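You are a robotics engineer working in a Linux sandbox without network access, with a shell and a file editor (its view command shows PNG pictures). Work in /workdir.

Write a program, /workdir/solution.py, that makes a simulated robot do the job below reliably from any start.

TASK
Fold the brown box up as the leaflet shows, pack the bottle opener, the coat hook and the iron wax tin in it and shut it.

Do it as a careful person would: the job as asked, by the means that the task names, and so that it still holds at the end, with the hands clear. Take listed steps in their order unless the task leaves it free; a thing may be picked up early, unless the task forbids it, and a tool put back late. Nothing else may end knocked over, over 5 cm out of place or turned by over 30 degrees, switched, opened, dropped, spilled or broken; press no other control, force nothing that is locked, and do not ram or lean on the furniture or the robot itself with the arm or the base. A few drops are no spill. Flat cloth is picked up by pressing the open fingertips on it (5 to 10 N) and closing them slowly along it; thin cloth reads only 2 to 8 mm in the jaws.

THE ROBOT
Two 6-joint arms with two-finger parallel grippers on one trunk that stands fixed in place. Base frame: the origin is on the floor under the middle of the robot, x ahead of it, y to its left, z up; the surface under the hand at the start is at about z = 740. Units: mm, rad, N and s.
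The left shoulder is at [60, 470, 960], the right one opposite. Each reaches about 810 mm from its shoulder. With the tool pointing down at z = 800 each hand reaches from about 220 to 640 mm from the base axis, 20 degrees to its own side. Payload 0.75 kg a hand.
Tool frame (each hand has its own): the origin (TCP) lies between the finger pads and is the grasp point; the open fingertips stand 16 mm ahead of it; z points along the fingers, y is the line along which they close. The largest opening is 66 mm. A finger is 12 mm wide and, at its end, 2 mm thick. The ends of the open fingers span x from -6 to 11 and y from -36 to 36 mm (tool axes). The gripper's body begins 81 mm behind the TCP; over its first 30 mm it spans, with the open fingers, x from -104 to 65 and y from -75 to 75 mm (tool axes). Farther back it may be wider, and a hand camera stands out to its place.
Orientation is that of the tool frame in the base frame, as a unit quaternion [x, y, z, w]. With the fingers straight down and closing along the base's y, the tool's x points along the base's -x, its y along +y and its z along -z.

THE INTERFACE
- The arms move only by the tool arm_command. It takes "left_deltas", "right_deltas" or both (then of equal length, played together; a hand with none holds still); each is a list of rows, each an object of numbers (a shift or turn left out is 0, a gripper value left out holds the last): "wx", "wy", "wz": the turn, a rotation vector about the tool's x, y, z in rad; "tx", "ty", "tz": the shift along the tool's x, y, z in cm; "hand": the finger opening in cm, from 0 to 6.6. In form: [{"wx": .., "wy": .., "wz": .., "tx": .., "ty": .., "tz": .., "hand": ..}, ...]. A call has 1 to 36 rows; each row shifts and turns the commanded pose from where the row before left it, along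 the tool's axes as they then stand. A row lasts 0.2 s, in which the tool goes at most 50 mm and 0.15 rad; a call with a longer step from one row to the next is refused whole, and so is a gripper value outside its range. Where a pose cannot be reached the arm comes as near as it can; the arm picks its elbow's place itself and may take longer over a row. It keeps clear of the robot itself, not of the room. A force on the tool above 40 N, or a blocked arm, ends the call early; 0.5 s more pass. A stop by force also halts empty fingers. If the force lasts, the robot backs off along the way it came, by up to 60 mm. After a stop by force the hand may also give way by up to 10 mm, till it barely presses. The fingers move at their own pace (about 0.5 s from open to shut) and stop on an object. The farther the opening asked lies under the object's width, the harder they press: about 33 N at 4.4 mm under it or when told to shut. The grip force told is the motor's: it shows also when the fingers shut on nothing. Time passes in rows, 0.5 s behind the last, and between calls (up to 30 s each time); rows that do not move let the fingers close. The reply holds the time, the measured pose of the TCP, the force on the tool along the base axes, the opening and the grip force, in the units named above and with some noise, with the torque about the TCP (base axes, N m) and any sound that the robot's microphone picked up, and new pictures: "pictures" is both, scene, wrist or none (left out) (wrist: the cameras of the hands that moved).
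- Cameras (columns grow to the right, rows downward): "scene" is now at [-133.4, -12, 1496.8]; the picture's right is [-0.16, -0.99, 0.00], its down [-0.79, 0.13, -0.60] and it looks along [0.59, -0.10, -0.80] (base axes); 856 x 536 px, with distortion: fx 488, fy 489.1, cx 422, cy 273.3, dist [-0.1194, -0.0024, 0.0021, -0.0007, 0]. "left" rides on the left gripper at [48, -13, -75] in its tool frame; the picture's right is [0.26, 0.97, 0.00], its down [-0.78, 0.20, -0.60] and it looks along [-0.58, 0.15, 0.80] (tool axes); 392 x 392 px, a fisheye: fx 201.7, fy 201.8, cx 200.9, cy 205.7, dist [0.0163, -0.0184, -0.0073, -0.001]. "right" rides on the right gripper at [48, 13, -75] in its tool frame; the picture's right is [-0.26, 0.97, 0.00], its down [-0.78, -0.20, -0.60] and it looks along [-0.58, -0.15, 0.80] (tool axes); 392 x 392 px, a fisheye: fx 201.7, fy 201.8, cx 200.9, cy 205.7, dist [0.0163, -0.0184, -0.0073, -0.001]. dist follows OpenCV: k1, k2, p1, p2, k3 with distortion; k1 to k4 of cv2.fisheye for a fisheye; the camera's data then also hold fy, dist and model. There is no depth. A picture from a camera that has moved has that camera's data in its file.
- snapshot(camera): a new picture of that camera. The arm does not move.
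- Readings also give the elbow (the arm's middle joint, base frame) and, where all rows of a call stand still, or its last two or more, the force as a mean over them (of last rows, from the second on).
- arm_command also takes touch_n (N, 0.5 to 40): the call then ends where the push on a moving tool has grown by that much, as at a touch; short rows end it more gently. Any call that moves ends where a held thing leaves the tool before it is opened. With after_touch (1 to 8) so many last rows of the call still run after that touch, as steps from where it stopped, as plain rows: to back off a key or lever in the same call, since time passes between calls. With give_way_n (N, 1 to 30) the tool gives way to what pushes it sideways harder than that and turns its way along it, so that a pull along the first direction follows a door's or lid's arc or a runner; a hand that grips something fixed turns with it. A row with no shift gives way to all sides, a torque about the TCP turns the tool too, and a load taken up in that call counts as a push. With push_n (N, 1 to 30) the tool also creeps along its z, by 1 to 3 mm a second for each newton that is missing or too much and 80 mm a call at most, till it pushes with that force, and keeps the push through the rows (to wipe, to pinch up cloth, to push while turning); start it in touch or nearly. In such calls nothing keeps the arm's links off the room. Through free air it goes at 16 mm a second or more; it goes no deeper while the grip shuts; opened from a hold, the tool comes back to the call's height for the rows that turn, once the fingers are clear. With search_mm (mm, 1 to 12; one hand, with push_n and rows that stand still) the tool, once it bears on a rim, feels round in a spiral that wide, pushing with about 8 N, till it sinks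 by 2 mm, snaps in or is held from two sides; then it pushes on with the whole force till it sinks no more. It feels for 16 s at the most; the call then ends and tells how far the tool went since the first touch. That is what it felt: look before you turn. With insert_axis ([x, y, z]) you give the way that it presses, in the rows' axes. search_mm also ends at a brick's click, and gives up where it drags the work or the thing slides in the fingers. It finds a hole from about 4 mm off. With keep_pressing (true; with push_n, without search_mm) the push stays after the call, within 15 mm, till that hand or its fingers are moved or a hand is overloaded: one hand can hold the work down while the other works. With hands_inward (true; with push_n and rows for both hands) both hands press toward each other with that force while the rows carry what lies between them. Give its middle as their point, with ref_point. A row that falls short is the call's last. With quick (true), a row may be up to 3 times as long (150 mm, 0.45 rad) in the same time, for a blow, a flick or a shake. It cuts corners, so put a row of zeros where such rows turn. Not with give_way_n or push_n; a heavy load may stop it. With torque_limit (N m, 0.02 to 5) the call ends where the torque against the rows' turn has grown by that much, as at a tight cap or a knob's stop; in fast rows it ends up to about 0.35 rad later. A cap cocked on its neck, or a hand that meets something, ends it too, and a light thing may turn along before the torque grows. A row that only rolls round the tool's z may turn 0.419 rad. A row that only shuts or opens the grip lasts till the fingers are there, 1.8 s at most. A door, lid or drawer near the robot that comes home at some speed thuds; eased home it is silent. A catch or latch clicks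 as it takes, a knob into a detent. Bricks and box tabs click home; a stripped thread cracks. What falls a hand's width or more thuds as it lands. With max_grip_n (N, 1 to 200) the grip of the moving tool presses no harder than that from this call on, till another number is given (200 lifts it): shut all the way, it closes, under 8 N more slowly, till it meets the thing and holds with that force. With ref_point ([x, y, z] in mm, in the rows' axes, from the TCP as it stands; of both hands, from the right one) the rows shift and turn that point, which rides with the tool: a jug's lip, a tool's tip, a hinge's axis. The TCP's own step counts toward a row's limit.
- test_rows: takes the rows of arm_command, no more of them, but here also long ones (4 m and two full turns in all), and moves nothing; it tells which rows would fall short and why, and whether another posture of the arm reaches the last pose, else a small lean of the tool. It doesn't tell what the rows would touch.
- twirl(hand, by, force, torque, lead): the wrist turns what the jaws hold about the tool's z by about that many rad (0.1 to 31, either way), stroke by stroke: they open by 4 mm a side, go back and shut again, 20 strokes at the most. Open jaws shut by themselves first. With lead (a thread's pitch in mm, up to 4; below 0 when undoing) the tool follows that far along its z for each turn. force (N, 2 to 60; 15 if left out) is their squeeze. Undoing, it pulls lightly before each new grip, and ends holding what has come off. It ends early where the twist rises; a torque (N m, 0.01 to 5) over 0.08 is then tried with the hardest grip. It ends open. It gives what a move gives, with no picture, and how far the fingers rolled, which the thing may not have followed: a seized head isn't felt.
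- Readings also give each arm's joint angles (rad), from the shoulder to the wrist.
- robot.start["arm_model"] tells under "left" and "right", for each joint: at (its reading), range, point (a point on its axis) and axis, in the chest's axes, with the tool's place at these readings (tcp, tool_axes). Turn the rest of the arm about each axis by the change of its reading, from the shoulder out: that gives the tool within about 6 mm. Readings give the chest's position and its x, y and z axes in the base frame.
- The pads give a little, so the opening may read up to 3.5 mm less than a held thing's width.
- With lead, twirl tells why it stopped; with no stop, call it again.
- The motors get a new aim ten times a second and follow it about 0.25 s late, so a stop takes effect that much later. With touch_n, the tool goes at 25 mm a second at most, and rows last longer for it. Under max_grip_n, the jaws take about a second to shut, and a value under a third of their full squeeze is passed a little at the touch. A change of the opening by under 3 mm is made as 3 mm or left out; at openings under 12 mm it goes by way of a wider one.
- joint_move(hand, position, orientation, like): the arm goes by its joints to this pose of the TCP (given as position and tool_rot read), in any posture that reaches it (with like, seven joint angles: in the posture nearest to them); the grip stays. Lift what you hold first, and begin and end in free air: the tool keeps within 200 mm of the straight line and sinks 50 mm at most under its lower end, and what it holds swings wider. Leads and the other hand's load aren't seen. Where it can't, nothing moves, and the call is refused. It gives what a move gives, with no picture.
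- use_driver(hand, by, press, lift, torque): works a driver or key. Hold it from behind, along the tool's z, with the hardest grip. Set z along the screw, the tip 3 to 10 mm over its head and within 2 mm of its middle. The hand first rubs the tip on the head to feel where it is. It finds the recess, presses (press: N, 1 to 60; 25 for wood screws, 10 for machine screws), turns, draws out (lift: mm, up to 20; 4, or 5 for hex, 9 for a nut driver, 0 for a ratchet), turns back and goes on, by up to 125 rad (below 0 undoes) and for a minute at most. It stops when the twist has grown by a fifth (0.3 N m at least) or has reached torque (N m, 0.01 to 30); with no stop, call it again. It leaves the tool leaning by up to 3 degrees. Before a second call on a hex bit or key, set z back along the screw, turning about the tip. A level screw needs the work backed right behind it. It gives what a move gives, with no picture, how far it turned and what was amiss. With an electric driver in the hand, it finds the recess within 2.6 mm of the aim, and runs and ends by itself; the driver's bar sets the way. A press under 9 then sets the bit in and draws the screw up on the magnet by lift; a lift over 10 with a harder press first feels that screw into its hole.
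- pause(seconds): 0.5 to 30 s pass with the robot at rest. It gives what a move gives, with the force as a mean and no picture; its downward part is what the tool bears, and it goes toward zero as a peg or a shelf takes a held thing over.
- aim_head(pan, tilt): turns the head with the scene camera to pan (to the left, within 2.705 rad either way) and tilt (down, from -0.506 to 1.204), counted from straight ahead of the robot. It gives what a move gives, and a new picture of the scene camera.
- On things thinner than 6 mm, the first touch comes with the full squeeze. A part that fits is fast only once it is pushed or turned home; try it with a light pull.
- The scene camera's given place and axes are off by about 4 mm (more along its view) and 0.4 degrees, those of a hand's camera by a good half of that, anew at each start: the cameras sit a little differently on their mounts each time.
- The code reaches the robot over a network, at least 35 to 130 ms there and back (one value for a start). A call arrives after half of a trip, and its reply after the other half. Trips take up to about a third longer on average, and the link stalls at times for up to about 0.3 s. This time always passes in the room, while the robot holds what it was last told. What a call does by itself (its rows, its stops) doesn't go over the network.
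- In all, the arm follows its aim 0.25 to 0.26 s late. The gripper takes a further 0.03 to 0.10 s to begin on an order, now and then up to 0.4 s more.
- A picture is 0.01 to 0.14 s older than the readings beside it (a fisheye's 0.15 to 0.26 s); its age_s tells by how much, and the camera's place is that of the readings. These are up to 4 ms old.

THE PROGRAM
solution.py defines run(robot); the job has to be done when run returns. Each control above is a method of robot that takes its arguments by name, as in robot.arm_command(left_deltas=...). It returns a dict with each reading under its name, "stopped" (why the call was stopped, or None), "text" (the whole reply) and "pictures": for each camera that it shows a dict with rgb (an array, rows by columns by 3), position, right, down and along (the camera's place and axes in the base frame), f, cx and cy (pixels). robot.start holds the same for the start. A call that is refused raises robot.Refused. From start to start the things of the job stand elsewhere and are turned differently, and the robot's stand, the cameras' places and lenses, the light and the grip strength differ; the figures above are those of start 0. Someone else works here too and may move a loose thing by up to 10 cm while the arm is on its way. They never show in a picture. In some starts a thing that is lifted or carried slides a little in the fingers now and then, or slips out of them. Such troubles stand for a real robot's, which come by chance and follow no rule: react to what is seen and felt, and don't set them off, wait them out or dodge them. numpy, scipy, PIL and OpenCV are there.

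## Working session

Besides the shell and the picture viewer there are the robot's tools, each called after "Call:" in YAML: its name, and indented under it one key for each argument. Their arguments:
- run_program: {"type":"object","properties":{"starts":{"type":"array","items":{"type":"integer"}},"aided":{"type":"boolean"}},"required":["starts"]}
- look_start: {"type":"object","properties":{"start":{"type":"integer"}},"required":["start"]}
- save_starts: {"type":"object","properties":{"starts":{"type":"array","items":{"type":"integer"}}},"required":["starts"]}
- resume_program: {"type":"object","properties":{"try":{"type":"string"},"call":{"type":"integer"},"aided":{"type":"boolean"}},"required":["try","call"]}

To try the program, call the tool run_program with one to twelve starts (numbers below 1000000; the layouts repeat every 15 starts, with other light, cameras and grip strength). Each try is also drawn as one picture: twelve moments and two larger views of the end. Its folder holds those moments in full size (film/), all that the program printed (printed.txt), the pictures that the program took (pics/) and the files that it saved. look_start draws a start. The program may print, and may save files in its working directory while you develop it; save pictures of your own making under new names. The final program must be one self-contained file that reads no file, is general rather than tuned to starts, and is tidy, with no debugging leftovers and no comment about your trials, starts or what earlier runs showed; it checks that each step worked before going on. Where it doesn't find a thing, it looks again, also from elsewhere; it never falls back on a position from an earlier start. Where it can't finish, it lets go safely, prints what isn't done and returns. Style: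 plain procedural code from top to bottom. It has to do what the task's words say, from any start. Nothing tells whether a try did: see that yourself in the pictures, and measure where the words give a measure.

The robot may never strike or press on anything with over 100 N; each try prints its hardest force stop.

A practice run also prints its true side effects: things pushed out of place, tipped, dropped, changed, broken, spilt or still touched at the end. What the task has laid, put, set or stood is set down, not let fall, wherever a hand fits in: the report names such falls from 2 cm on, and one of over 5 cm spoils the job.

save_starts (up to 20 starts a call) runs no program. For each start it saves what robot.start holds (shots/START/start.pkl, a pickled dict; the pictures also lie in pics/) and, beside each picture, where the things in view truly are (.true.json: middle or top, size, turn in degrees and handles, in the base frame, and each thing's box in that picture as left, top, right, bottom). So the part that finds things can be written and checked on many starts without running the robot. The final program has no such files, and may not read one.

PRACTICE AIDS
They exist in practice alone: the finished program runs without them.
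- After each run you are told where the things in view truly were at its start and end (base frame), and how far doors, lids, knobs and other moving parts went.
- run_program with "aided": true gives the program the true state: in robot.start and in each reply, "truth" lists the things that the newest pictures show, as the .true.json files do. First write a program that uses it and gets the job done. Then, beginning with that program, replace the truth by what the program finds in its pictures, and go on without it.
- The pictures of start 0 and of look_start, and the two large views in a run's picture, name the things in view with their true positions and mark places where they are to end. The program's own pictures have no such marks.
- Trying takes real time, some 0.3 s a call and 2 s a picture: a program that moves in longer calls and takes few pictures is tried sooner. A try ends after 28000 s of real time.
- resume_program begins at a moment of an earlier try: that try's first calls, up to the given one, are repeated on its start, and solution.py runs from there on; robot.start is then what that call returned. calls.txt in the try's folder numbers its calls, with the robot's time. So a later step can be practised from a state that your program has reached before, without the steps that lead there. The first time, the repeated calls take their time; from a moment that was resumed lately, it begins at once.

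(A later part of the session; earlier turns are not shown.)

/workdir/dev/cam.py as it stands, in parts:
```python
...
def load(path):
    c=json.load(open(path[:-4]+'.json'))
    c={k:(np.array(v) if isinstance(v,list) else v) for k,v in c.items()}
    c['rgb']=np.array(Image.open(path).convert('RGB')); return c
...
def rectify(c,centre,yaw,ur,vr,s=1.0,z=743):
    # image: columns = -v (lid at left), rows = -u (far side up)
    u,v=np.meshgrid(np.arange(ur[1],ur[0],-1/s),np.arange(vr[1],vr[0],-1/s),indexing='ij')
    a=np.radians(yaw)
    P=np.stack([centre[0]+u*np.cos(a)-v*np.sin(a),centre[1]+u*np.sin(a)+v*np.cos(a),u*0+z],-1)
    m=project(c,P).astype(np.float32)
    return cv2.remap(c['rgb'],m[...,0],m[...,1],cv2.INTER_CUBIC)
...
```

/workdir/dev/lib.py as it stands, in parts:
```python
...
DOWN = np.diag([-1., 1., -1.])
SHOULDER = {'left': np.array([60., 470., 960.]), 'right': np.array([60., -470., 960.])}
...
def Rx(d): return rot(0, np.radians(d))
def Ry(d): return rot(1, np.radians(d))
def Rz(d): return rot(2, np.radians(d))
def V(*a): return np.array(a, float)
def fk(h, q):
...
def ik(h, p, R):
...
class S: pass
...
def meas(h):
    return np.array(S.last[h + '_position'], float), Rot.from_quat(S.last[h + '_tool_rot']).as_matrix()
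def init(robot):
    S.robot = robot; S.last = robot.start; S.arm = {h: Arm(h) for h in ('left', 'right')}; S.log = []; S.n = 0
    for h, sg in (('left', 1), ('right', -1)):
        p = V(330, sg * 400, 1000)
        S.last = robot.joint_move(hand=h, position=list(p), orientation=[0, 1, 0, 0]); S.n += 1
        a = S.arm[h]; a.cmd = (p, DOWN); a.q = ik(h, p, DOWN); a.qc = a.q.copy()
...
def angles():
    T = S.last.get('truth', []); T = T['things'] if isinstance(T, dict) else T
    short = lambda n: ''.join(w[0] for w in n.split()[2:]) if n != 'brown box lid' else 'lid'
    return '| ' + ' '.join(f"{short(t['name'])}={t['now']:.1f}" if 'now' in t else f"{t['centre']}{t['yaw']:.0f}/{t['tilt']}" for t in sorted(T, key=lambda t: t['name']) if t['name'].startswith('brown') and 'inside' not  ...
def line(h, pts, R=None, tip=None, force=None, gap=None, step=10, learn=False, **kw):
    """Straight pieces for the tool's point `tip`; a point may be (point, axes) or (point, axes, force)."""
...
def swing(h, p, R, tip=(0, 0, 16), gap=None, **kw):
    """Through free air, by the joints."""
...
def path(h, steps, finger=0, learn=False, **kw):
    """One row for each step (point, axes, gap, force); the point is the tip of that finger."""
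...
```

```bash
cd /workdir && cat > dev/e1.py <<'EOF'
def tilt(h):
    p, R = meas(h)
    return np.degrees(np.arcsin(R[2, 1]))
def run(robot):
    init(robot)
    R0 = Rx(-12) @ Rz(90) @ DOWN
    x, y = 433 - 140 - 5 + 33, 68
    swing('left', [x, y, 830], R0, gap=66, say=False)
    line('left', [[x, y, 790]], learn=True)
    Rr = lambda d: Ry(d) @ R0      # d>0 raises the outer (-x) finger
    line('left', [[x, y, 755]], R=Rr(-8), learn=True)
    line('left', [[x, y, 745], ([x, y, 745], None, (0, 0, -8))], step=2)
    F = (0, 0, -12)
    path('left', [([x, y, 742.5 + abs(d + 2.6) * 0.5], Rr(d), g, F) for d, g in ((-6, 66), (-4, 63), (-2, 60), (-2, 57), (-2, 54), (-2, 51), (-2, 51), (-2, 51), (0, 51), (2, 51), (4, 51), (6, 51), (8, 51), (10, 51))], max_grip_n=12)
    p, R = meas('left'); g = S.last['left_finger_gap']; tip = p + R @ V(0, -g / 2, 16); tip[2] = 744
    print('inner tip', tip, 'gap', g)
    g = 51
    def go(d, g1, **kw):
        g0 = S.arm['left'].gap; n = int(abs(g1 - g0) / 3)
        path('left', [(tip, Rr(d), g0 + np.sign(g1 - g0) * 3 * (k + 1), F) for k in range(n)] + [(tip, Rr(d), g1, F)] * 2, finger=-1, max_grip_n=14, **kw)
        print('   tilt', round(tilt('left'), 1), 'grip', S.last['left_gripper_force'], S.last['left_ft_torque'])
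    def roll(d0, d1):
        path('left', [(tip, Rr(d), S.arm['left'].gap, F) for d in np.linspace(d0, d1, int(abs(d1 - d0) / 3) + 1)], finger=-1)
        print('   tilt', round(tilt('left'), 1), 'grip', S.last['left_gripper_force'], S.last['left_ft_torque'])
    go(10, 48); roll(10, 25); go(25, 45); roll(25, 40); roll(40, 50); go(50, 45, pictures='both'); go(50, 63)
    S.last = robot.pause(seconds=20); print(angles())
    roll(50, 0); go(0, 42); roll(0, 20); go(20, 30); go(20, 60); go(20, 15); go(20, 54); go(20, 3, pictures='both'); go(20, 45); roll(20, 40); go(40, 3, pictures='both'); go(40, 45)
    S.last = robot.pause(seconds=20); print(angles())
EOF
cat dev/lib.py dev/e1.py > solution.py
```

```text
(no output)
```

Call:
run_program:
  starts: [0]
  aided: true

```text
start 0: the program ran to its end; ended at 109 s after 28 calls; force stops 0; side effects: gift box is still touched; picture: runs/017_start0/film.png
truly, at the start (base frame, mm): brown box middle [433.0, 10.0, 741.0], turned -1.0 degrees; bottle opener middle [263.0, -197.0, 748.0], turned 95.0 degrees; brown box inside top [433.0, 11.0, 743.0], turned -1.0 degrees; coat hook middle [492.0, -203.0, 749.0], turned 150.0 degrees; iron wax tin middle [345.0, -226.0, 749.0], turned 75.0 degrees; brown box left side middle [317.0, 11.0, 741.0], turned to 0.0 degrees (shut 90.0, open 0.0); brown box left front ear middle [316.0, -92.0, 741.0], turned to -0.0 degrees (shut 90.0, open 0.0); brown box left back ear middle [318.0, 111.0, 741.0], turned to 0.0 degrees (shut 90.0, open 0.0); brown box front wall middle [432.0, -92.0, 741.0], turned to -0.0 degrees (shut 90.0, open 0.0); brown box back wall middle [434.0, 111.0, 741.0], turned to -0.0 degrees (shut 90.0, open 0.0); brown box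 wall top middle [431.0, -120.0, 741.0], turned to -0.0 degrees (shut 90.0, open 0.0); brown box inner wall middle [431.0, -147.0, 741.0], turned to -0.0 degrees (shut 90.0, open 0.0); brown box right side middle [549.0, 8.0, 741.0], turned to 0.0 degrees (shut 90.0, open 0.0); brown box left lid wing middle [329.0, 211.0, 741.0], turned to 0.0 degrees (shut 90.0, open 0.0); brown box right front ear middle [548.0, -94.0, 741.0], turned to -0.0 degrees (shut 90.0, open 0.0); brown box lid middle [435.0, 207.0, 741.0], turned to 0.0 degrees (shut 90.0, open 0.0)
truly, at the end (base frame, mm): brown box middle [432.0, 8.0, 741.0], turned -2.0 degrees; bottle opener middle [263.0, -197.0, 748.0], turned 95.0 degrees; brown box inside top [432.0, 10.0, 743.0], turned -2.0 degrees; coat hook middle [492.0, -203.0, 749.0], turned 150.0 degrees; iron wax tin middle [345.0, -226.0, 749.0], turned 75.0 degrees; brown box left back ear middle [319.0, 113.0, 744.0], turned to 0.2 degrees (shut 90.0, open 0.0); brown box left side middle [316.0, 12.0, 744.0], turned to 4.9 degrees (shut 90.0, open 0.0); brown box back wall middle [435.0, 110.0, 742.0], turned to 0.3 degrees (shut 90.0, open 0.0); brown box left lid wing middle [333.0, 212.0, 742.0], turned to 0.0 degrees (shut 90.0, open 0.0); brown box left front ear middle [313.0, -90.0, 744.0], turned to -0.0 degrees (shut 90.0, open 0.0); brown box lid middle [438.0, 206.0, 742.0], turned to -0.2 degrees (shut 90.0, open 0.0); brown box front wall middle [429.0, -93.0, 742.0], turned to 0.4 degrees (shut 90.0, open 0.0); brown box wall top middle [428.0, -121.0, 742.0], turned to -0.0 degrees (shut 90.0, open 0.0); brown box right side middle [548.0, 5.0, 742.0], turned to -0.0 degrees (shut 90.0, open 0.0); brown box inner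 wall middle [427.0, -148.0, 742.0], turned to -0.0 degrees (shut 90.0, open 0.0); brown box right lid wing middle [544.0, 205.0, 742.0], turned to -0.0 degrees (shut 90.0, open 0.0)
truly, parts that move: brown box left side turns from 90 (shut) to 0 (open) degrees: 0 at the start, 0 to 19.5 on the way, 4.9 at the end; brown box left front ear turns from 90 (shut) to 0 (open) degrees: -0 at the start, -0 to -0 on the way, -0 at the end; brown box left back ear turns from 90 (shut) to 0 (open) degrees: 0 at the start, 0 to 0.3 on the way, 0.2 at the end; brown box front wall turns from 90 (shut) to 0 (open) degrees: -0 at the start, -0 to 0.6 on the way, 0.4 at the end; brown box back wall turns from 90 (shut) to 0 (open) degrees: -0 at the start, -0 to 0.5 on the way, 0.3 at the end; brown box wall top turns from 90 (shut) to 0 (open) degrees: -0 at the start, -0 to -0 on the way, -0 at the end; brown box inner wall turns from 90 (shut) to 0 (open) degrees: -0 at the start, -0 to -0 on the way, -0 at the end; brown box right side turns from 90 (shut) to 0 (open) degrees: 0 at the start, 0 to 0 on the way, -0 at the end
4] gap 42.0 | [429.0, 9.0, 741.0]-1/0
   tilt 37.4 grip 0.1 [-0.02, -0.33, -0.08]
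12 l want [339.4  65.2 744. ] err [ 2.7 -0.1  4.6] F [-7.8, 3.6, 26.2] gap 41.4 | [429.0, 9.0, 741.0]-1/0
   tilt 46.7 grip 0.1 [-0.13, -0.19, 0.1]
13 l want [339.4  65.2 744. ] err [ 2.8 -0.1  4.6] F [-8.1, 4.0, 25.9] gap 41.4 | [429.0, 9.0, 741.0]-1/0
   tilt 46.9 grip 0.1 [-0.17, -0.24, 0.02]
14 l want [339.4  65.2 744. ] err [ 2.5 -0.5  4.7] F [1.1, -3.8, 17.8] gap 60.2 | [429.0, 9.0, 741.0]-1/0
   tilt 46.6 grip 0.0 [-0.14, 0.04, 0.02]
| [430.0, 9.0, 741.0]-1/0
15 l want [339.4  65.2 744. ] err [-0.5  3.5 -0.8] F [5.7, -5.0, 4.4] gap 63.0 | [428.0, 11.0, 741.0]-1/0
   tilt 0.4 grip 1.4 [0.02, -0.24, -0.1]
16 l want [339.4  65.2 744. ] err [-6.8  3.4 -0.7] F [-8.2, 8.6, 20.3] gap 48.7 | [426.0, 11.0, 741.0]-1/0 ls=0.6
   tilt 0.8 grip 14.0 [0.06, -0.5, 0.24]
17 l want [339.4  65.2 744. ] err [-6.2  0.6  3.3] F [-10.6, 7.4, 22.4] gap 48.2 | [426.0, 10.0, 741.0]-1/0 ls=19.5
   tilt 19.3 grip 12.2 [0.19, -0.62, 0.33]
18 l want [339.4  65.2 744. ] err [-8.7 -1.1  5.5] F [-11.0, 8.4, 24.9] gap 48.2 | [429.0, 8.0, 741.0]-1/0 bw=0.5 ls=19.5 lid=-0.5
   tilt 19.4 grip 11.6 [0.05, -0.49, 0.23]
19 l want [339.4  65.2 744. ] err [ 1.3 -1.7  2.4] F [5.0, -7.3, 7.9] gap 59.9 | [433.0, 7.0, 741.0]-1/0 fw=0.5 ls=4.8
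   tilt 18.5 grip 0.1 [-0.08, -0.25, -0.14]
20 l want [339.4  65.2 744. ] err [-3.4  0.5  3.1] F [-8.8, 5.6, 21.5] gap 16.0 | [428.0, 9.0, 741.0]-2/0 ls=4.8
   tilt 18.9 grip 0.0 [-0.01, -0.11, 0.02]
21 l want [339.4  65.2 744. ] err [ 0.8 -0.4  2.5] F [3.5, -4.9, 10.3] gap 53.5 | [432.0, 8.0, 741.0]-1/0 fw=0.5 ls=4.8
   tilt 18.2 grip 0.2 [-0.05, -0.28, -0.12]
22 l want [339.4  65.2 744. ] err [-1.8  1.1  2.5] F [-6.3, 3.7, 20.4] gap 0.0 | [428.0, 9.0, 741.0]-2/0 ls=4.8
   tilt 18.5 grip 0.0 [0.05, 0.14, 0.06]
23 l want [339.4  65.2 744. ] err [1.7 0.2 2.4] F [2.5, -3.5, 10.5] gap 44.5 | [432.0, 8.0, 741.0]-2/0 fw=0.6 ls=4.8
   tilt 18.3 grip 0.0 [0.07, -0.21, -0.11]
24 l want [339.4  65.2 744. ] err [3.  0.  4.4] F [-7.3, 3.9, 23.2] gap 42.8 | [432.0, 8.0, 741.0]-2/0 fw=0.6 ls=4.8
   tilt 37.1 grip 0.1 [0.0, -0.3, -0.01]
25 l want [339.4  65.2 744. ] err [0.5 1.1 6.4] F [-11.7, 7.8, 30.9] gap 5.9 | [431.0, 9.0, 741.0]-2/0 fw=0.4 ls=4.8
   tilt 37.8 grip 0.1 [0.01, 0.09, 0.03]
26 l want [339.4  65.2 744. ] err [2.7 0.3 4.5] F [-0.3, -1.5, 17.6] gap 42.8 | [432.0, 8.0, 741.0]-2/0 fw=0.4 ls=4.8
   tilt 36.8 grip 0.1 [-0.06, -0.15, 0.0]
| [432.0, 8.0, 741.0]-2/0 fw=0.4 ls=4.9
```

```bash
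cd /workdir && cat runs/017_start0/printed.txt | head -30
```

```text
4 l want [321.  68. 790.] err [-1.7 -0.2 -0.5] F [0.2, -0.6, 1.9] gap 66.1 | [433.0, 10.0, 741.0]-1/0
5 l want [321.  68. 755.] err [ 2.1 -0.4  1.1] F [1.0, -1.6, 0.8] gap 66.1 | [433.0, 10.0, 741.0]-1/0
6 l want [321.  68. 745.] err [-0.3  0.8  1.7] F [0.8, 1.4, 13.8] gap 65.5 | [433.0, 10.0, 741.0]-1/0
7 l want [321.   68.  748.8] err [-6.3 -1.7  0. ] F [-7.5, 2.8, 15.5] gap 50.1 | [430.0, 9.0, 741.0]-1/0
inner tip [339.4  65.2 744. ] gap 50.1
8 l want [339.4  65.2 744. ] err [ 0.1 -0.   0.9] F [2.4, -2.2, 13.8] gap 46.5 | [429.0, 9.0, 741.0]-1/0
   tilt 9.3 grip 0.1 [0.03, -0.35, -0.19]
9 l want [339.4  65.2 744. ] err [-0.1 -0.9  3.1] F [-6.4, 4.1, 20.1] gap 47.6 | [429.0, 9.0, 741.0]-1/0
   tilt 23.2 grip 0.0 [0.03, -0.41, 0.06]
10 l want [339.4  65.2 744. ] err [ 0.4 -0.8  2.9] F [-4.6, 3.0, 18.5] gap 43.1 | [429.0, 9.0, 741.0]-1/0
   tilt 23.5 grip 0.0 [-0.09, -0.33, 0.0]
11 l want [339.4  65.2 744. ] err [ 1.7 -0.8  4.3] F [-6.9, 3.5, 24.4] gap 42.0 | [429.0, 9.0, 741.0]-1/0
   tilt 37.4 grip 0.1 [-0.02, -0.33, -0.08]
12 l want [339.4  65.2 744. ] err [ 2.7 -0.1  4.6] F [-7.8, 3.6, 26.2] gap 41.4 | [429.0, 9.0, 741.0]-1/0
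   tilt 46.7 grip 0.1 [-0.13, -0.19, 0.1]
13 l want [339.4  65.2 744. ] err [ 2.8 -0.1  4.6] F [-8.1, 4.0, 25.9] gap 41.4 | [429.0, 9.0, 741.0]-1/0
   tilt 46.9 grip 0.1 [-0.17, -0.24, 0.02]
14 l want [339.4  65.2 744. ] err [ 2.5 -0.5  4.7] F [1.1, -3.8, 17.8] gap 60.2 | [429.0, 9.0, 741.0]-1/0
   tilt 46.6 grip 0.0 [-0.14, 0.04, 0.02]
| [430.0, 9.0, 741.0]-1/0
15 l want [339.4  65.2 744. ] err [-0.5  3.5 -0.8] F [5.7, -5.0, 4.4] gap 63.0 | [428.0, 11.0, 741.0]-1/0
   tilt 0.4 grip 1.4 [0.02, -0.24, -0.1]
16 l want [339.4  65.2 744. ] err [-6.8  3.4 -0.7] F [-8.2, 8.6, 20.3] gap 48.7 | [426.0, 11.0, 741.0]-1/0 ls=0.6
   tilt 0.8 grip 14.0 [0.06, -0.5, 0.24]
17 l want [339.4  65.2 744. ] err [-6.2  0.6  3.3] F [-10.6, 7.4, 22.4] gap 48.2 | [426.0, 10.0, 741.0]-1/0 ls=19.5
   tilt 19.3 grip 12.2 [0.19, -0.62, 0.33]
18 l want [339.4  65.2 744. ] err [-8.7 -1.1  5.5] F [-11.0, 8.4, 24.9] gap 48.2 | [429.0, 8.0, 741.0]-1/0 bw=0.5 ls=19.5 lid=-0.5
   tilt 19.4 grip 11.6 [0.05, -0.49, 0.23]
19 l want [339.4  65.2 744. ] err [ 1.3 -1.7  2.4] F [5.0, -7.3, 7.9] gap 59.9 | [433.0, 7.0, 741.0]-1/0 fw=0.5 ls=4.8
   tilt 18.5 grip 0.1 [-0.08, -0.25, -0.14]
```

```bash
cd /workdir
ls shots/0 shots/0/pics; python3 - <<'EOF'
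import json,glob
for k in range(15):
    T={}
    for f in sorted(glob.glob(f'/workdir/shots/{k}/**/*.true.json',recursive=True)):
        d=json.load(open(f)); d=d['things'] if isinstance(d,dict) else d
        for t in d: T[t['name']]=t
    if k==0: print(T['brown box'], T['coat hook'])
    print(k, *[f"{n.split()[-1]}:{[int(x) for x in t.get('centre',t.get('top'))][:2]}/{t.get('yaw',0):.0f}" for n,t in sorted(T.items()) if not n.startswith('brown box ') and 'goal' not in n])
EOF
cat dev/mont.py; cat dev/cam.py
```

```text
shots/0:
pics
start.pkl

shots/0/pics:
000_left.json
000_left.png
000_left.true.json
000_right.json
000_right.png
000_right.true.json
000_scene.json
000_scene.png
000_scene.true.json
{'name': 'brown box', 'centre': [433.0, 10.0, 741.0], 'size': [183.0, 153.0, 3.0], 'yaw': -1.0, 'tilt': 0, 'foot_top_z': [740.0, 743.0], 'box': [323, 241, 411, 328]} {'name': 'coat hook', 'centre': [492.0, -203.0, 749.0], 'size': [107.0, 50.0, 18.0], 'yaw': 150.0, 'tilt': 0, 'foot_top_z': [740.0, 758.0], 'box': [457, 221, 484, 267]}
0 opener:[263, -197]/95 box:[433, 10]/-1 hook:[492, -203]/150 tin:[345, -226]/75
1 opener:[426, -146]/-125 box:[424, 103]/31 hook:[578, -239]/-35 tin:[378, -281]/72
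2 opener:[345, -273]/-87 box:[448, 73]/-21 hook:[528, -336]/5 tin:[459, -231]/28
3 opener:[387, -159]/-87 box:[419, 82]/-3 hook:[484, -299]/-64 tin:[283, -265]/41
4 opener:[479, -175]/7 box:[441, 74]/15 hook:[613, -243]/113 tin:[413, -295]/102
5 opener:[563, -195]/-20 box:[367, 11]/-18 hook:[404, -214]/166 tin:[265, -255]/66
6 opener:[433, -167]/175 box:[399, 69]/5 hook:[636, -250]/56 tin:[413, -251]/-52
7 opener:[255, -104]/165 box:[323, 109]/2 hook:[462, -233]/172 tin:[338, -226]/-113
8 opener:[375, -138]/12 box:[441, 164]/0 hook:[643, -240]/4 tin:[375, -242]/-61
9 opener:[505, -202]/-104 box:[410, 57]/7 hook:[374, -240]/39 tin:[659, -203]/107
10 opener:[322, -144]/157 box:[406, 96]/34 hook:[400, -255]/-89 tin:[521, -321]/31
11 opener:[414, -218]/165 box:[424, 92]/-15 hook:[531, -126]/5 tin:[593, -215]/67
12 opener:[628, -167]/15 box:[431, 54]/4 hook:[582, -328]/-23 tin:[488, -208]/119
13 opener:[403, -243]/6 box:[413, 79]/10 hook:[646, -157]/73 tin:[570, -294]/-35
14 opener:[318, -108]/-123 box:[431, 166]/5 hook:[366, -299]/46 tin:[504, -215]/140
import sys,glob,os
from PIL import Image, ImageDraw
# usage: mont.py out cols scale files...   (hand pictures are turned upright)
out,cols,sc=sys.argv[1],int(sys.argv[2]),float(sys.argv[3])
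ims=[]
for f in sys.argv[4:]:
    crop=None
    if ':' in f:
        f,c=f.split(':'); crop=tuple(map(int,c.split(',')))
    im=Image.open(f).convert('RGB')
    if crop: im=im.crop(crop)
    if f.endswith(('left.png','right.png')): im=im.rotate(180)
    im=im.resize((int(im.width*sc),int(im.height*sc)),Image.LANCZOS)
    ImageDraw.Draw(im).text((3,3),os.path.basename(f)[:-4],fill=(255,255,0))
    ims.append(im)
w=max(i.width for i in ims);h=max(i.height for i in ims)
W=Image.new('RGB',(w*cols,h*((len(ims)+cols-1)//cols)))
for j,im in enumerate(ims): W.paste(im,((j%cols)*w,(j//cols)*h))
W.save(out)
import numpy as np, cv2, json
from PIL import Image
def load(path):
    c=json.load(open(path[:-4]+'.json'))
    c={k:(np.array(v) if isinstance(v,list) else v) for k,v in c.items()}
    c['rgb']=np.array(Image.open(path).convert('RGB')); return c
def project(c,P):
    A=np.stack([c['right'],c['down'],c['along']])
    q=(np.asarray(P,float)-c['position'])@A.T
    x,y,z=q[...,0],q[...,1],q[...,2]
    k=c['dist']
    if c['model']=='fisheye':
        r=np.hypot(x,y)+1e-9; t=np.arctan2(r,z); t2=t*t
        s=t*(1+t2*(k[0]+t2*(k[1]+t2*(k[2]+t2*k[3]))))/r
        u,v=x*s,y*s
    else:
        x,y=x/z,y/z; r2=x*x+y*y; g=1+r2*(k[0]+r2*(k[1]+r2*k[4]))
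        u=x*g+2*k[2]*x*y+k[3]*(r2+2*x*x); v=y*g+k[2]*(r2+2*y*y)+2*k[3]*x*y
    return np.stack([c['f']*u+c['cx'],c['fy']*v+c['cy']],-1)
def rectify(c,centre,yaw,ur,vr,s=1.0,z=743):
    # image: columns = -v (lid at left), rows = -u (far side up)
    u,v=np.meshgrid(np.arange(ur[1],ur[0],-1/s),np.arange(vr[1],vr[0],-1/s),indexing='ij')
    a=np.radians(yaw)
    P=np.stack([centre[0]+u*np.cos(a)-v*np.sin(a),centre[1]+u*np.sin(a)+v*np.cos(a),u*0+z],-1)
    m=project(c,P).astype(np.float32)
    return cv2.remap(c['rgb'],m[...,0],m[...,1],cv2.INTER_CUBIC)
def rays(c,px):
    px=np.asarray(px,float).reshape(-1,1,2); K=np.array([[c['f'],0,c['cx']],[0,c['fy'],c['cy']],[0,0,1]])
    if c['model']=='fisheye':
        a=(px[:,0]-[c['cx'],c['cy']])/[c['f'],c['fy']]; rd=np.linalg.norm(a,axis=1)+1e-9; t=rd.copy(); k=c['dist']
        for _ in range(10): t2=t*t; t=rd/(1+t2*(k[0]+t2*(k[1]+t2*(k[2]+t2*k[3]))))
        q=np.c_[a/rd[:,None]*np.sin(t)[:,None],np.cos(t)]
    else:
        q=cv2.undistortPoints(px,K,c['dist'])[:,0]; q=np.c_[q,np.ones(len(q))]
    return q@np.stack([c['right'],c['down'],c['along']])
def onplane(c,px,z):
    d=rays(c,px); return c['position']+d*((z-c['position'][2])/d[:,2])[:,None]
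```

```bash
cd /workdir && python3 - <<'EOF'
import sys; sys.path.insert(0,'dev')
from cam import *
from PIL import Image, ImageDraw
ims=[]
for k in range(15):
    c=load(f'shots/{k}/pics/000_scene.png')
    im=rectify(c,(0,0),0,(150,850),(-520,680),s=0.32,z=740)
    im=Image.fromarray(im); d=ImageDraw.Draw(im); d.text((3,3),str(k),fill=(255,255,0))
    for y in (0,): d.line([( (680-y)*.32,0),((680-y)*.32,10)],fill=(255,0,0))
    d.line([(0,(850-380)*.32),(10,(850-380)*.32)],fill=(255,0,0))
    ims.append(im)
w,h=ims[0].size
W=Image.new('RGB',(w*4,h*4))
for j,im in enumerate(ims): W.paste(im,((j%4)*w,(j//4)*h))
W.save('pics/all_rect.png')
EOF
```

```text
(no output)
```

View /workdir/pics/all_rect.png

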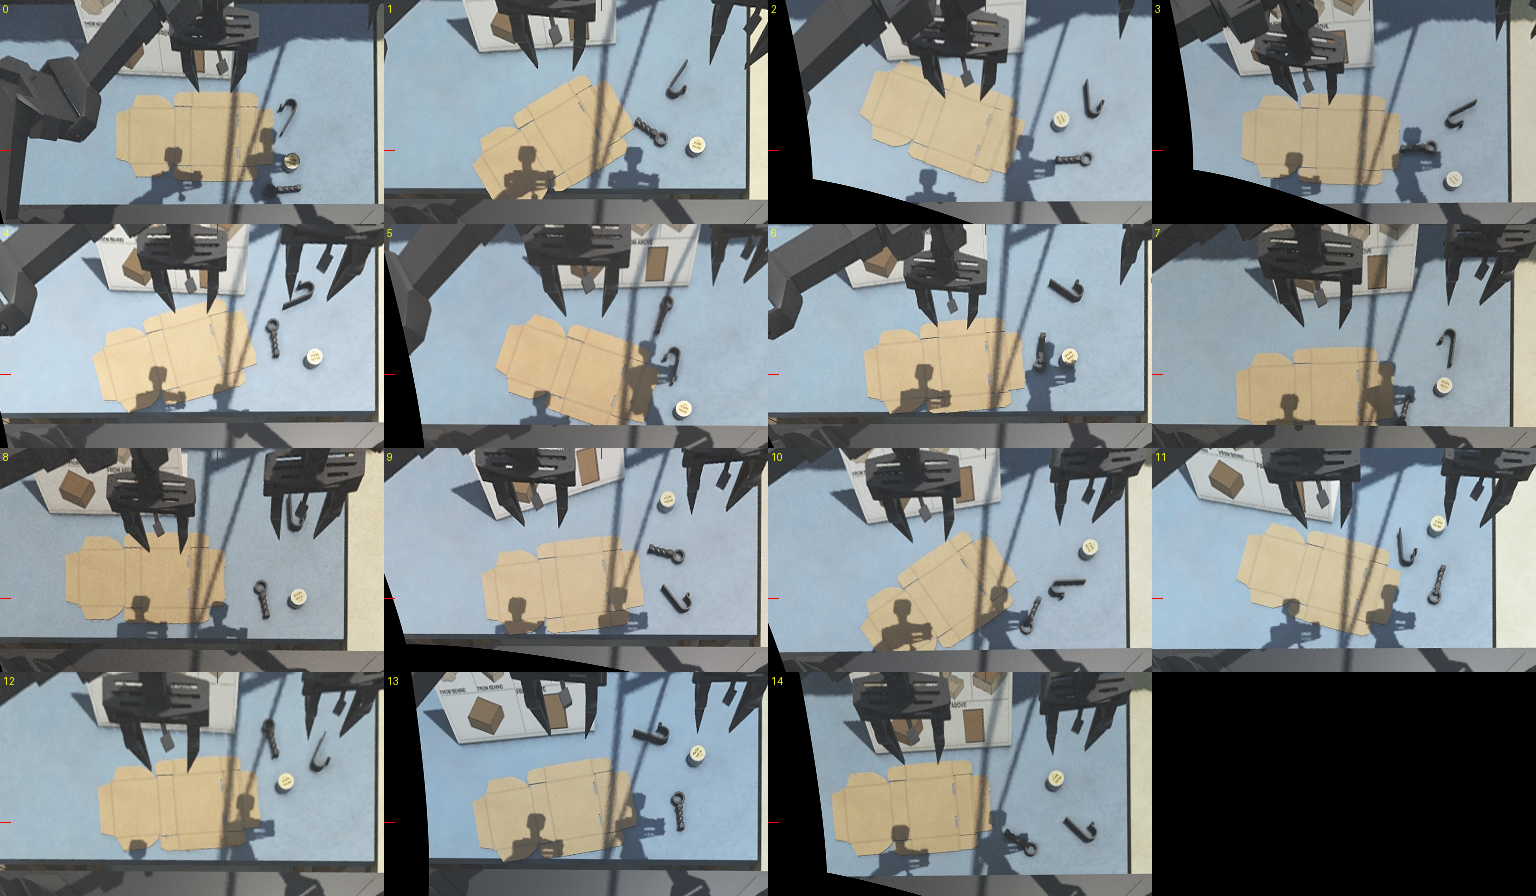

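```bash
cd /workdir && python3 - <<'EOF'
import json,glob
import numpy as np
A={}
for k in range(15):
    for f in sorted(glob.glob(f'/workdir/shots/{k}/**/*.true.json',recursive=True)):
        d=json.load(open(f)); d=d['things'] if isinstance(d,dict) else d
        for t in d: A.setdefault(t['name'],{})[k]=t
for n,d in sorted(A.items()):
    print(n, {tuple(t.get('size',[])) for t in d.values()}, {t.get('centre',t.get('top',[0,0,0]))[2] for t in d.values()})
print(A['brown box left lid wing'][0])
EOF
cat > dev/e2.py <<'EOF'
def run(robot):
    init(robot)
    rng = np.random.default_rng(1)
    c = V(*robot.start['truth'][0]['centre']) if False else None
    T = robot.start['truth']; T = T['things'] if isinstance(T, dict) else T
    c = V(*next(t for t in T if t['name'] == 'brown box')['centre'])
    data = []
    S.last = robot.snapshot(camera='scene')
    data.append(('scene', S.last['pictures']['scene'], None))
    for h, sg in (('left', 1), ('right', -1)):
        n = 0
        while n < 22:
            p = c + V(rng.uniform(-120, 90), rng.uniform(-110, 220 if sg > 0 else 60), rng.uniform(40, 130))
            yaw = -sg * 50 + rng.uniform(-130, 130)
            R = Rx(-sg * rng.uniform(-10, 40)) @ Ry(rng.uniform(-30, 25)) @ Rz(yaw) @ DOWN
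            try: q = ik(h, p - R @ V(0, 0, 16), R)
            except ValueError: continue
            if abs(q[5]) > 2.7 or abs(q[3]) > 1.6 or q[4] < 0.35 or q[4] > 2 or p[0] < 290 or np.linalg.norm(p - 216 * R[:, 2] - SHOULDER[h]) > 590: continue
            pp = p + R @ V(-115, 0, -130)
            if pp[0] > 560 or pp[0] < 230 or (p - 216 * R[:, 2])[0] > 530: continue
            a = S.arm[h]; p0, R0 = fk(h, a.q)[:2]
            if p0[2] < 860: line(h, [p0 + R0 @ a.tip + V(0, 0, 40)], step=30, say=False)
            swing(h, p + V(0, 0, 30 * (n % 2)), R, say=False)
            if n % 2: line(h, [p], step=15, say=False)
            r = robot.snapshot(camera=h)
            data.append((h, r['pictures'][h], dict(p=S.last[h + '_position'], quat=S.last[h + '_tool_rot'], q=S.last[h + '_joint angles'], F=S.last[h + '_contact_force'], sign=a.sign.copy(), qc=a.qc.copy())))
            n += 1
        line(h, [p + V(0, 0, 60)], step=30, say=False)
        swing(h, V(330, sg * 400, 984), DOWN)
    pickle.dump(data, open('cal.pkl', 'wb'))
    print(r.keys(), r['pictures'][h].keys(), r['text'])
EOF
cat dev/lib.py dev/e2.py > solution.py
```

```text
bottle opener {(116.0, 39.0, 16.0)} {748.0}
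brown box {(183.0, 153.0, 3.0)} {741.0}
brown box back wall {()} {741.0}
brown box front wall {()} {741.0}
brown box inner wall {()} {741.0}
brown box inside {(156.0, 116.0)} {743.0}
brown box left back ear {()} {741.0}
brown box left front ear {()} {741.0}
brown box left lid wing {()} {741.0}
brown box left side {()} {741.0}
brown box lid {()} {741.0}
brown box right back ear {()} {741.0}
brown box right front ear {()} {741.0}
brown box right side {()} {741.0}
brown box wall top {()} {741.0}
coat hook {(107.0, 50.0, 18.0)} {749.0}
iron wax tin {(49.0, 49.0, 19.0)} {749.0}
{'name': 'brown box left lid wing', 'centre': [329.0, 211.0, 741.0], 'handles': [[315.0, 222.0, 741.0]], 'moves': 'turns', 'axis': [0.01, 1.0, 0.0], 'pivot': [348.0, 208.0, 741.0], 'now': 0.0, 'shut_open': [90.0, 0.0], 'box': [224, 328, 296, 358]}
```

Call:
run_program:
  starts: [0,8,3]
  aided: true

```text
start 0: the program ran to its end; ended at 235 s after 149 calls; force stops 0; side effects: none; picture: runs/018_start0/film.png
truly, at the start (base frame, mm): brown box middle [433.0, 10.0, 741.0], turned -1.0 degrees; bottle opener middle [263.0, -197.0, 748.0], turned 95.0 degrees; brown box inside top [433.0, 11.0, 743.0], turned -1.0 degrees; coat hook middle [492.0, -203.0, 749.0], turned 150.0 degrees; iron wax tin middle [345.0, -226.0, 749.0], turned 75.0 degrees; brown box left side middle [317.0, 11.0, 741.0], turned to 0.0 degrees (shut 90.0, open 0.0); brown box left front ear middle [316.0, -92.0, 741.0], turned to -0.0 degrees (shut 90.0, open 0.0); brown box left back ear middle [318.0, 111.0, 741.0], turned to 0.0 degrees (shut 90.0, open 0.0); brown box front wall middle [432.0, -92.0, 741.0], turned to -0.0 degrees (shut 90.0, open 0.0); brown box back wall middle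 [434.0, 111.0, 741.0], turned to -0.0 degrees (shut 90.0, open 0.0); brown box wall top middle [431.0, -120.0, 741.0], turned to -0.0 degrees (shut 90.0, open 0.0); brown box inner wall middle [431.0, -147.0, 741.0], turned to -0.0 degrees (shut 90.0, open 0.0); brown box right side middle [549.0, 8.0, 741.0], turned to 0.0 degrees (shut 90.0, open 0.0); brown box left lid wing middle [329.0, 211.0, 741.0], turned to 0.0 degrees (shut 90.0, open 0.0); brown box right front ear middle [548.0, -94.0, 741.0], turned to -0.0 degrees (shut 90.0, open 0.0); brown box lid middle [435.0, 207.0, 741.0], turned to 0.0 degrees (shut 90.0, open 0.0)
truly, at the end (base frame, mm): brown box middle [433.0, 10.0, 741.0], turned -1.0 degrees; bottle opener middle [263.0, -197.0, 748.0], turned 95.0 degrees; brown box inside top [433.0, 11.0, 743.0], turned -1.0 degrees; coat hook middle [492.0, -203.0, 749.0], turned 150.0 degrees; iron wax tin middle [345.0, -226.0, 749.0], turned 75.0 degrees; brown box lid flap middle [435.0, 298.0, 741.0], turned to 0.0 degrees (shut 90.0, open 0.0); brown box left lid wing middle [329.0, 211.0, 741.0], turned to 0.0 degrees (shut 90.0, open 0.0); brown box lid middle [435.0, 207.0, 741.0], turned to 0.0 degrees (shut 90.0, open 0.0); brown box inner wall middle [431.0, -147.0, 741.0], turned to -0.0 degrees (shut 90.0, open 0.0); brown box right lid wing middle [540.0, 209.0, 741.0], turned to 0.0 degrees (shut 90.0, open 0.0); brown box left back ear middle [318.0, 111.0, 741.0], turned to 0.0 degrees (shut 90.0, open 0.0); brown box wall top middle [431.0, -120.0, 741.0], turned to -0.0 degrees (shut 90.0, open 0.0); brown box left front ear middle [316.0, -92.0, 741.0], turned to -0.0 degrees (shut 90.0, open 0.0); brown box back wall middle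 [434.0, 111.0, 741.0], turned to -0.0 degrees (shut 90.0, open 0.0); brown box front wall middle [432.0, -92.0, 741.0], turned to -0.0 degrees (shut 90.0, open 0.0); scrap tray middle [377.0, -730.0, 752.0], turned -90.0 degrees
truly, parts that move: brown box left side turns from 90 (shut) to 0 (open) degrees: 0 at the start, 0 to 0 on the way, 0 at the end; brown box left front ear turns from 90 (shut) to 0 (open) degrees: -0 at the start, -0 to -0 on the way, -0 at the end; brown box left back ear turns from 90 (shut) to 0 (open) degrees: 0 at the start, 0 to 0 on the way, 0 at the end; brown box front wall turns from 90 (shut) to 0 (open) degrees: -0 at the start, -0 to -0 on the way, -0 at the end; brown box back wall turns from 90 (shut) to 0 (open) degrees: -0 at the start, -0 to -0 on the way, -0 at the end; brown box wall top turns from 90 (shut) to 0 (open) degrees: -0 at the start, -0 to -0 on the way, -0 at the end; brown box inner wall turns from 90 (shut) to 0 (open) degrees: -0 at the start, -0 to -0 on the way, -0 at the end; brown box right side turns from 90 (shut) to 0 (open) degrees: 0 at the start, 0 to 0 on the way, 0 at the end
52 l want [330. 400. 984.] err [-2.2  0.5  4.8] F [5.4, -1.4, 2.3] gap 66.1 | [433.0, 10.0, 741.0]-1/0
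104 r want [ 330. -400.  984.] err [-0.4 -0.4  2.8] F [3.7, 1.9, 1.1] gap 66.1 | [433.0, 10.0, 741.0]-1/0
dict_keys(['stopped', 'text', 'taken', 'truth', 'pictures']) dict_keys(['position', 'right', 'down', 'along', 'f', 'cx', 'cy', 'fy', 'dist', 'model', 'age_s', 'rgb']) taken

start 8: the program ran to its end; ended at 214 s after 144 calls; force stops 0; side effects: none; picture: runs/018_start8/film.png
truly, at the start (base frame, mm): brown box middle [441.0, 164.0, 741.0], turned 0.0 degrees; bottle opener middle [375.0, -138.0, 748.0], turned 12.0 degrees; brown box inside top [441.0, 166.0, 743.0], turned 0.0 degrees; coat hook middle [643.0, -240.0, 749.0], turned 4.0 degrees; iron wax tin middle [375.0, -242.0, 749.0], turned -61.0 degrees; brown box left side middle [325.0, 164.0, 741.0], turned to 0.0 degrees (shut 90.0, open 0.0); brown box left front ear middle [326.0, 61.0, 741.0], turned to -0.0 degrees (shut 90.0, open 0.0); brown box front wall middle [442.0, 63.0, 741.0], turned to -0.0 degrees (shut 90.0, open 0.0); brown box wall top middle [442.0, 35.0, 741.0], turned to -0.0 degrees (shut 90.0, open 0.0); brown box left back ear middle [325.0, 264.0, 741.0], turned to 0.0 degrees (shut 90.0, open 0.0); brown box inner wall middle [442.0, 8.0, 741.0], turned to -0.0 degrees (shut 90.0, open 0.0); brown box back wall middle [441.0, 266.0, 741.0], turned to -0.0 degrees (shut 90.0, open 0.0); brown box right side middle [557.0, 165.0, 741.0], turned to 0.0 degrees (shut 90.0, open 0.0); brown box right front ear middle [558.0, 63.0, 741.0], turned to -0.0 degrees (shut 90.0, open 0.0); brown box left lid wing middle [334.0, 364.0, 741.0], turned to 0.0 degrees (shut 90.0, open 0.0); brown box lid middle [440.0, 362.0, 741.0], turned to 0.0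 degrees (shut 90.0, open 0.0)
truly, at the end (base frame, mm): brown box middle [441.0, 164.0, 741.0], turned 0.0 degrees; bottle opener middle [375.0, -138.0, 748.0], turned 12.0 degrees; brown box inside top [441.0, 166.0, 743.0], turned 0.0 degrees; coat hook middle [643.0, -240.0, 749.0], turned 4.0 degrees; iron wax tin middle [375.0, -242.0, 749.0], turned -61.0 degrees; brown box left lid wing middle [334.0, 364.0, 741.0], turned to 0.0 degrees (shut 90.0, open 0.0); brown box lid middle [440.0, 362.0, 741.0], turned to 0.0 degrees (shut 90.0, open 0.0); brown box lid flap middle [439.0, 453.0, 741.0], turned to 0.0 degrees (shut 90.0, open 0.0); brown box left back ear middle [325.0, 264.0, 741.0], turned to 0.0 degrees (shut 90.0, open 0.0); brown box back wall middle [441.0, 266.0, 741.0], turned to -0.0 degrees (shut 90.0, open 0.0); brown box right lid wing middle [546.0, 365.0, 741.0], turned to 0.0 degrees (shut 90.0, open 0.0); brown box left side middle [325.0, 164.0, 741.0], turned to 0.0 degrees (shut 90.0, open 0.0); scrap tray middle [477.0, -630.0, 752.0], turned -90.0 degrees; brown box right back ear middle [557.0, 266.0, 741.0], turned to 0.0 degrees (shut 90.0, open 0.0); brown box right side middle [557.0, 165.0, 741.0], turned to 0.0 degrees (shut 90.0, open 0.0); brown box left front ear middle [326.0, 61.0, 741.0], turned to -0.0 degrees (shut 90.0, open 0.0)
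truly, parts that move: brown box left side turns from 90 (shut) to 0 (open) degrees: 0 at the start, 0 to 0 on the way, 0 at the end; brown box left front ear turns from 90 (shut) to 0 (open) degrees: -0 at the start, -0 to -0 on the way, -0 at the end; brown box front wall turns from 90 (shut) to 0 (open) degrees: -0 at the start, -0 to -0 on the way, -0 at the end; brown box wall top turns from 90 (shut) to 0 (open) degrees: -0 at the start, -0 to -0 on the way, -0 at the end; brown box left back ear turns from 90 (shut) to 0 (open) degrees: 0 at the start, 0 to 0 on the way, 0 at the end; brown box inner wall turns from 90 (shut) to 0 (open) degrees: -0 at the start, -0 to -0 on the way, -0 at the end; brown box back wall turns from 90 (shut) to 0 (open) degrees: -0 at the start, -0 to -0 on the way, -0 at the end; brown box right side turns from 90 (shut) to 0 (open) degrees: 0 at the start, 0 to 0 on the way, 0 at the end
50 l want [330. 400. 984.] err [-3.2  0.4  2.7] F [4.3, -0.2, 0.9] gap 65.9 | [441.0, 164.0, 741.0]0/0
99 r want [ 330. -400.  984.] err [-2.5 -0.7  1.3] F [4.1, 1.4, 0.2] gap 65.9 | [441.0, 164.0, 741.0]0/0
dict_keys(['stopped', 'text', 'taken', 'truth', 'pictures']) dict_keys(['position', 'right', 'down', 'along', 'f', 'cx', 'cy', 'fy', 'dist', 'model', 'age_s', 'rgb']) taken

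start 3: the program ran to its end; ended at 210 s after 149 calls; force stops 0; side effects: none; picture: runs/018_start3/film.png
truly, at the start (base frame, mm): brown box middle [419.0, 82.0, 741.0], turned -3.0 degrees; bottle opener middle [387.0, -159.0, 748.0], turned -87.0 degrees; brown box inside top [419.0, 84.0, 743.0], turned -3.0 degrees; coat hook middle [484.0, -299.0, 749.0], turned -64.0 degrees; iron wax tin middle [283.0, -265.0, 749.0], turned 41.0 degrees; brown box left side middle [303.0, 87.0, 741.0], turned to 0.0 degrees (shut 90.0, open 0.0); brown box left back ear middle [308.0, 188.0, 741.0], turned to 0.0 degrees (shut 90.0, open 0.0); brown box back wall middle [424.0, 183.0, 741.0], turned to -0.0 degrees (shut 90.0, open 0.0); brown box left front ear middle [299.0, -15.0, 741.0], turned to -0.0 degrees (shut 90.0, open 0.0); brown box front wall middle [415.0, -19.0, 741.0], turned to -0.0 degrees (shut 90.0, open 0.0); brown box wall top middle [414.0, -47.0, 741.0], turned to -0.0 degrees (shut 90.0, open 0.0); brown box left lid wing middle [323.0, 287.0, 741.0], turned to 0.0 degrees (shut 90.0, open 0.0); brown box inner wall middle [413.0, -74.0, 741.0], turned to -0.0 degrees (shut 90.0, open 0.0); brown box lid middle [428.0, 279.0, 741.0], turned to 0.0 degrees (shut 90.0, open 0.0); brown box right side middle [535.0, 77.0, 741.0], turned to 0.0 degrees (shut 90.0, open 0.0); brown box right back ear middle [540.0, 178.0, 741.0], turned to 0.0 degrees (shut 90.0, open 0.0)
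truly, at the end (base frame, mm): brown box middle [419.0, 82.0, 741.0], turned -3.0 degrees; bottle opener middle [387.0, -159.0, 748.0], turned -87.0 degrees; brown box inside top [419.0, 84.0, 743.0], turned -3.0 degrees; coat hook middle [484.0, -299.0, 749.0], turned -64.0 degrees; iron wax tin middle [283.0, -265.0, 749.0], turned 41.0 degrees; brown box lid flap middle [432.0, 370.0, 741.0], turned to 0.0 degrees (shut 90.0, open 0.0); brown box left lid wing middle [323.0, 287.0, 741.0], turned to 0.0 degrees (shut 90.0, open 0.0); brown box lid middle [428.0, 279.0, 741.0], turned to 0.0 degrees (shut 90.0, open 0.0); brown box left back ear middle [308.0, 188.0, 741.0], turned to 0.0 degrees (shut 90.0, open 0.0); brown box right lid wing middle [534.0, 277.0, 741.0], turned to 0.0 degrees (shut 90.0, open 0.0); brown box back wall middle [424.0, 183.0, 741.0], turned to -0.0 degrees (shut 90.0, open 0.0); scrap tray middle [427.0, -680.0, 752.0], turned -90.0 degrees; brown box right back ear middle [540.0, 178.0, 741.0], turned to 0.0 degrees (shut 90.0, open 0.0); brown box left side middle [303.0, 87.0, 741.0], turned to 0.0 degrees (shut 90.0, open 0.0); brown box inner wall middle [413.0, -74.0, 741.0], turned to -0.0 degrees (shut 90.0, open 0.0)
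truly, parts that move: brown box left side turns from 90 (shut) to 0 (open) degrees: 0 at the start, 0 to 0 on the way, 0 at the end; brown box left back ear turns from 90 (shut) to 0 (open) degrees: 0 at the start, 0 to 0 on the way, 0 at the end; brown box back wall turns from 90 (shut) to 0 (open) degrees: -0 at the start, -0 to -0 on the way, -0 at the end; brown box left front ear turns from 90 (shut) to 0 (open) degrees: -0 at the start, -0 to -0 on the way, -0 at the end; brown box front wall turns from 90 (shut) to 0 (open) degrees: -0 at the start, -0 to -0 on the way, -0 at the end; brown box wall top turns from 90 (shut) to 0 (open) degrees: -0 at the start, -0 to -0 on the way, -0 at the end; brown box left lid wing turns from 90 (shut) to 0 (open) degrees: 0 at the start, 0 to 0 on the way, 0 at the end; brown box inner wall turns from 90 (shut) to 0 (open) degrees: -0 at the start, -0 to -0 on the way, -0 at the end
51 l want [330. 400. 984.] err [-0.6  2.   3.6] F [-0.6, 0.1, -2.6] gap 65.9 | [419.0, 82.0, 741.0]-3/0
104 r want [ 330. -400.  984.] err [ 1.1 -0.5  6.1] F [4.9, 1.2, 0.8] gap 65.9 | [419.0, 82.0, 741.0]-3/0
dict_keys(['stopped', 'text', 'taken', 'truth', 'pictures']) dict_keys(['position', 'right', 'down', 'along', 'f', 'cx', 'cy', 'fy', 'dist', 'model', 'age_s', 'rgb']) taken
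```

```bash
cd /workdir && ls runs/018_start0 && head -8 runs/018_start0/calls.txt | cut -c1-200 && python3 dev/mont.py pics/m.png 6 0.62 $(ls runs/018_start0/pics/*left.png | sed -n 2,13p) $(ls runs/018_start8/pics/*right.png | sed -n 2,13p)
```

```text
cal.pkl
calls.txt
film
film.png
pics
printed.txt
solution.py
1 2.6 s joint_move
2 4.1 s joint_move
3 4.5 s snapshot
4 7.1 s arm_command
5 7.3 s snapshot
6 8.3 s arm_command
7 15.5 s arm_command
8 16.6 s arm_command
```

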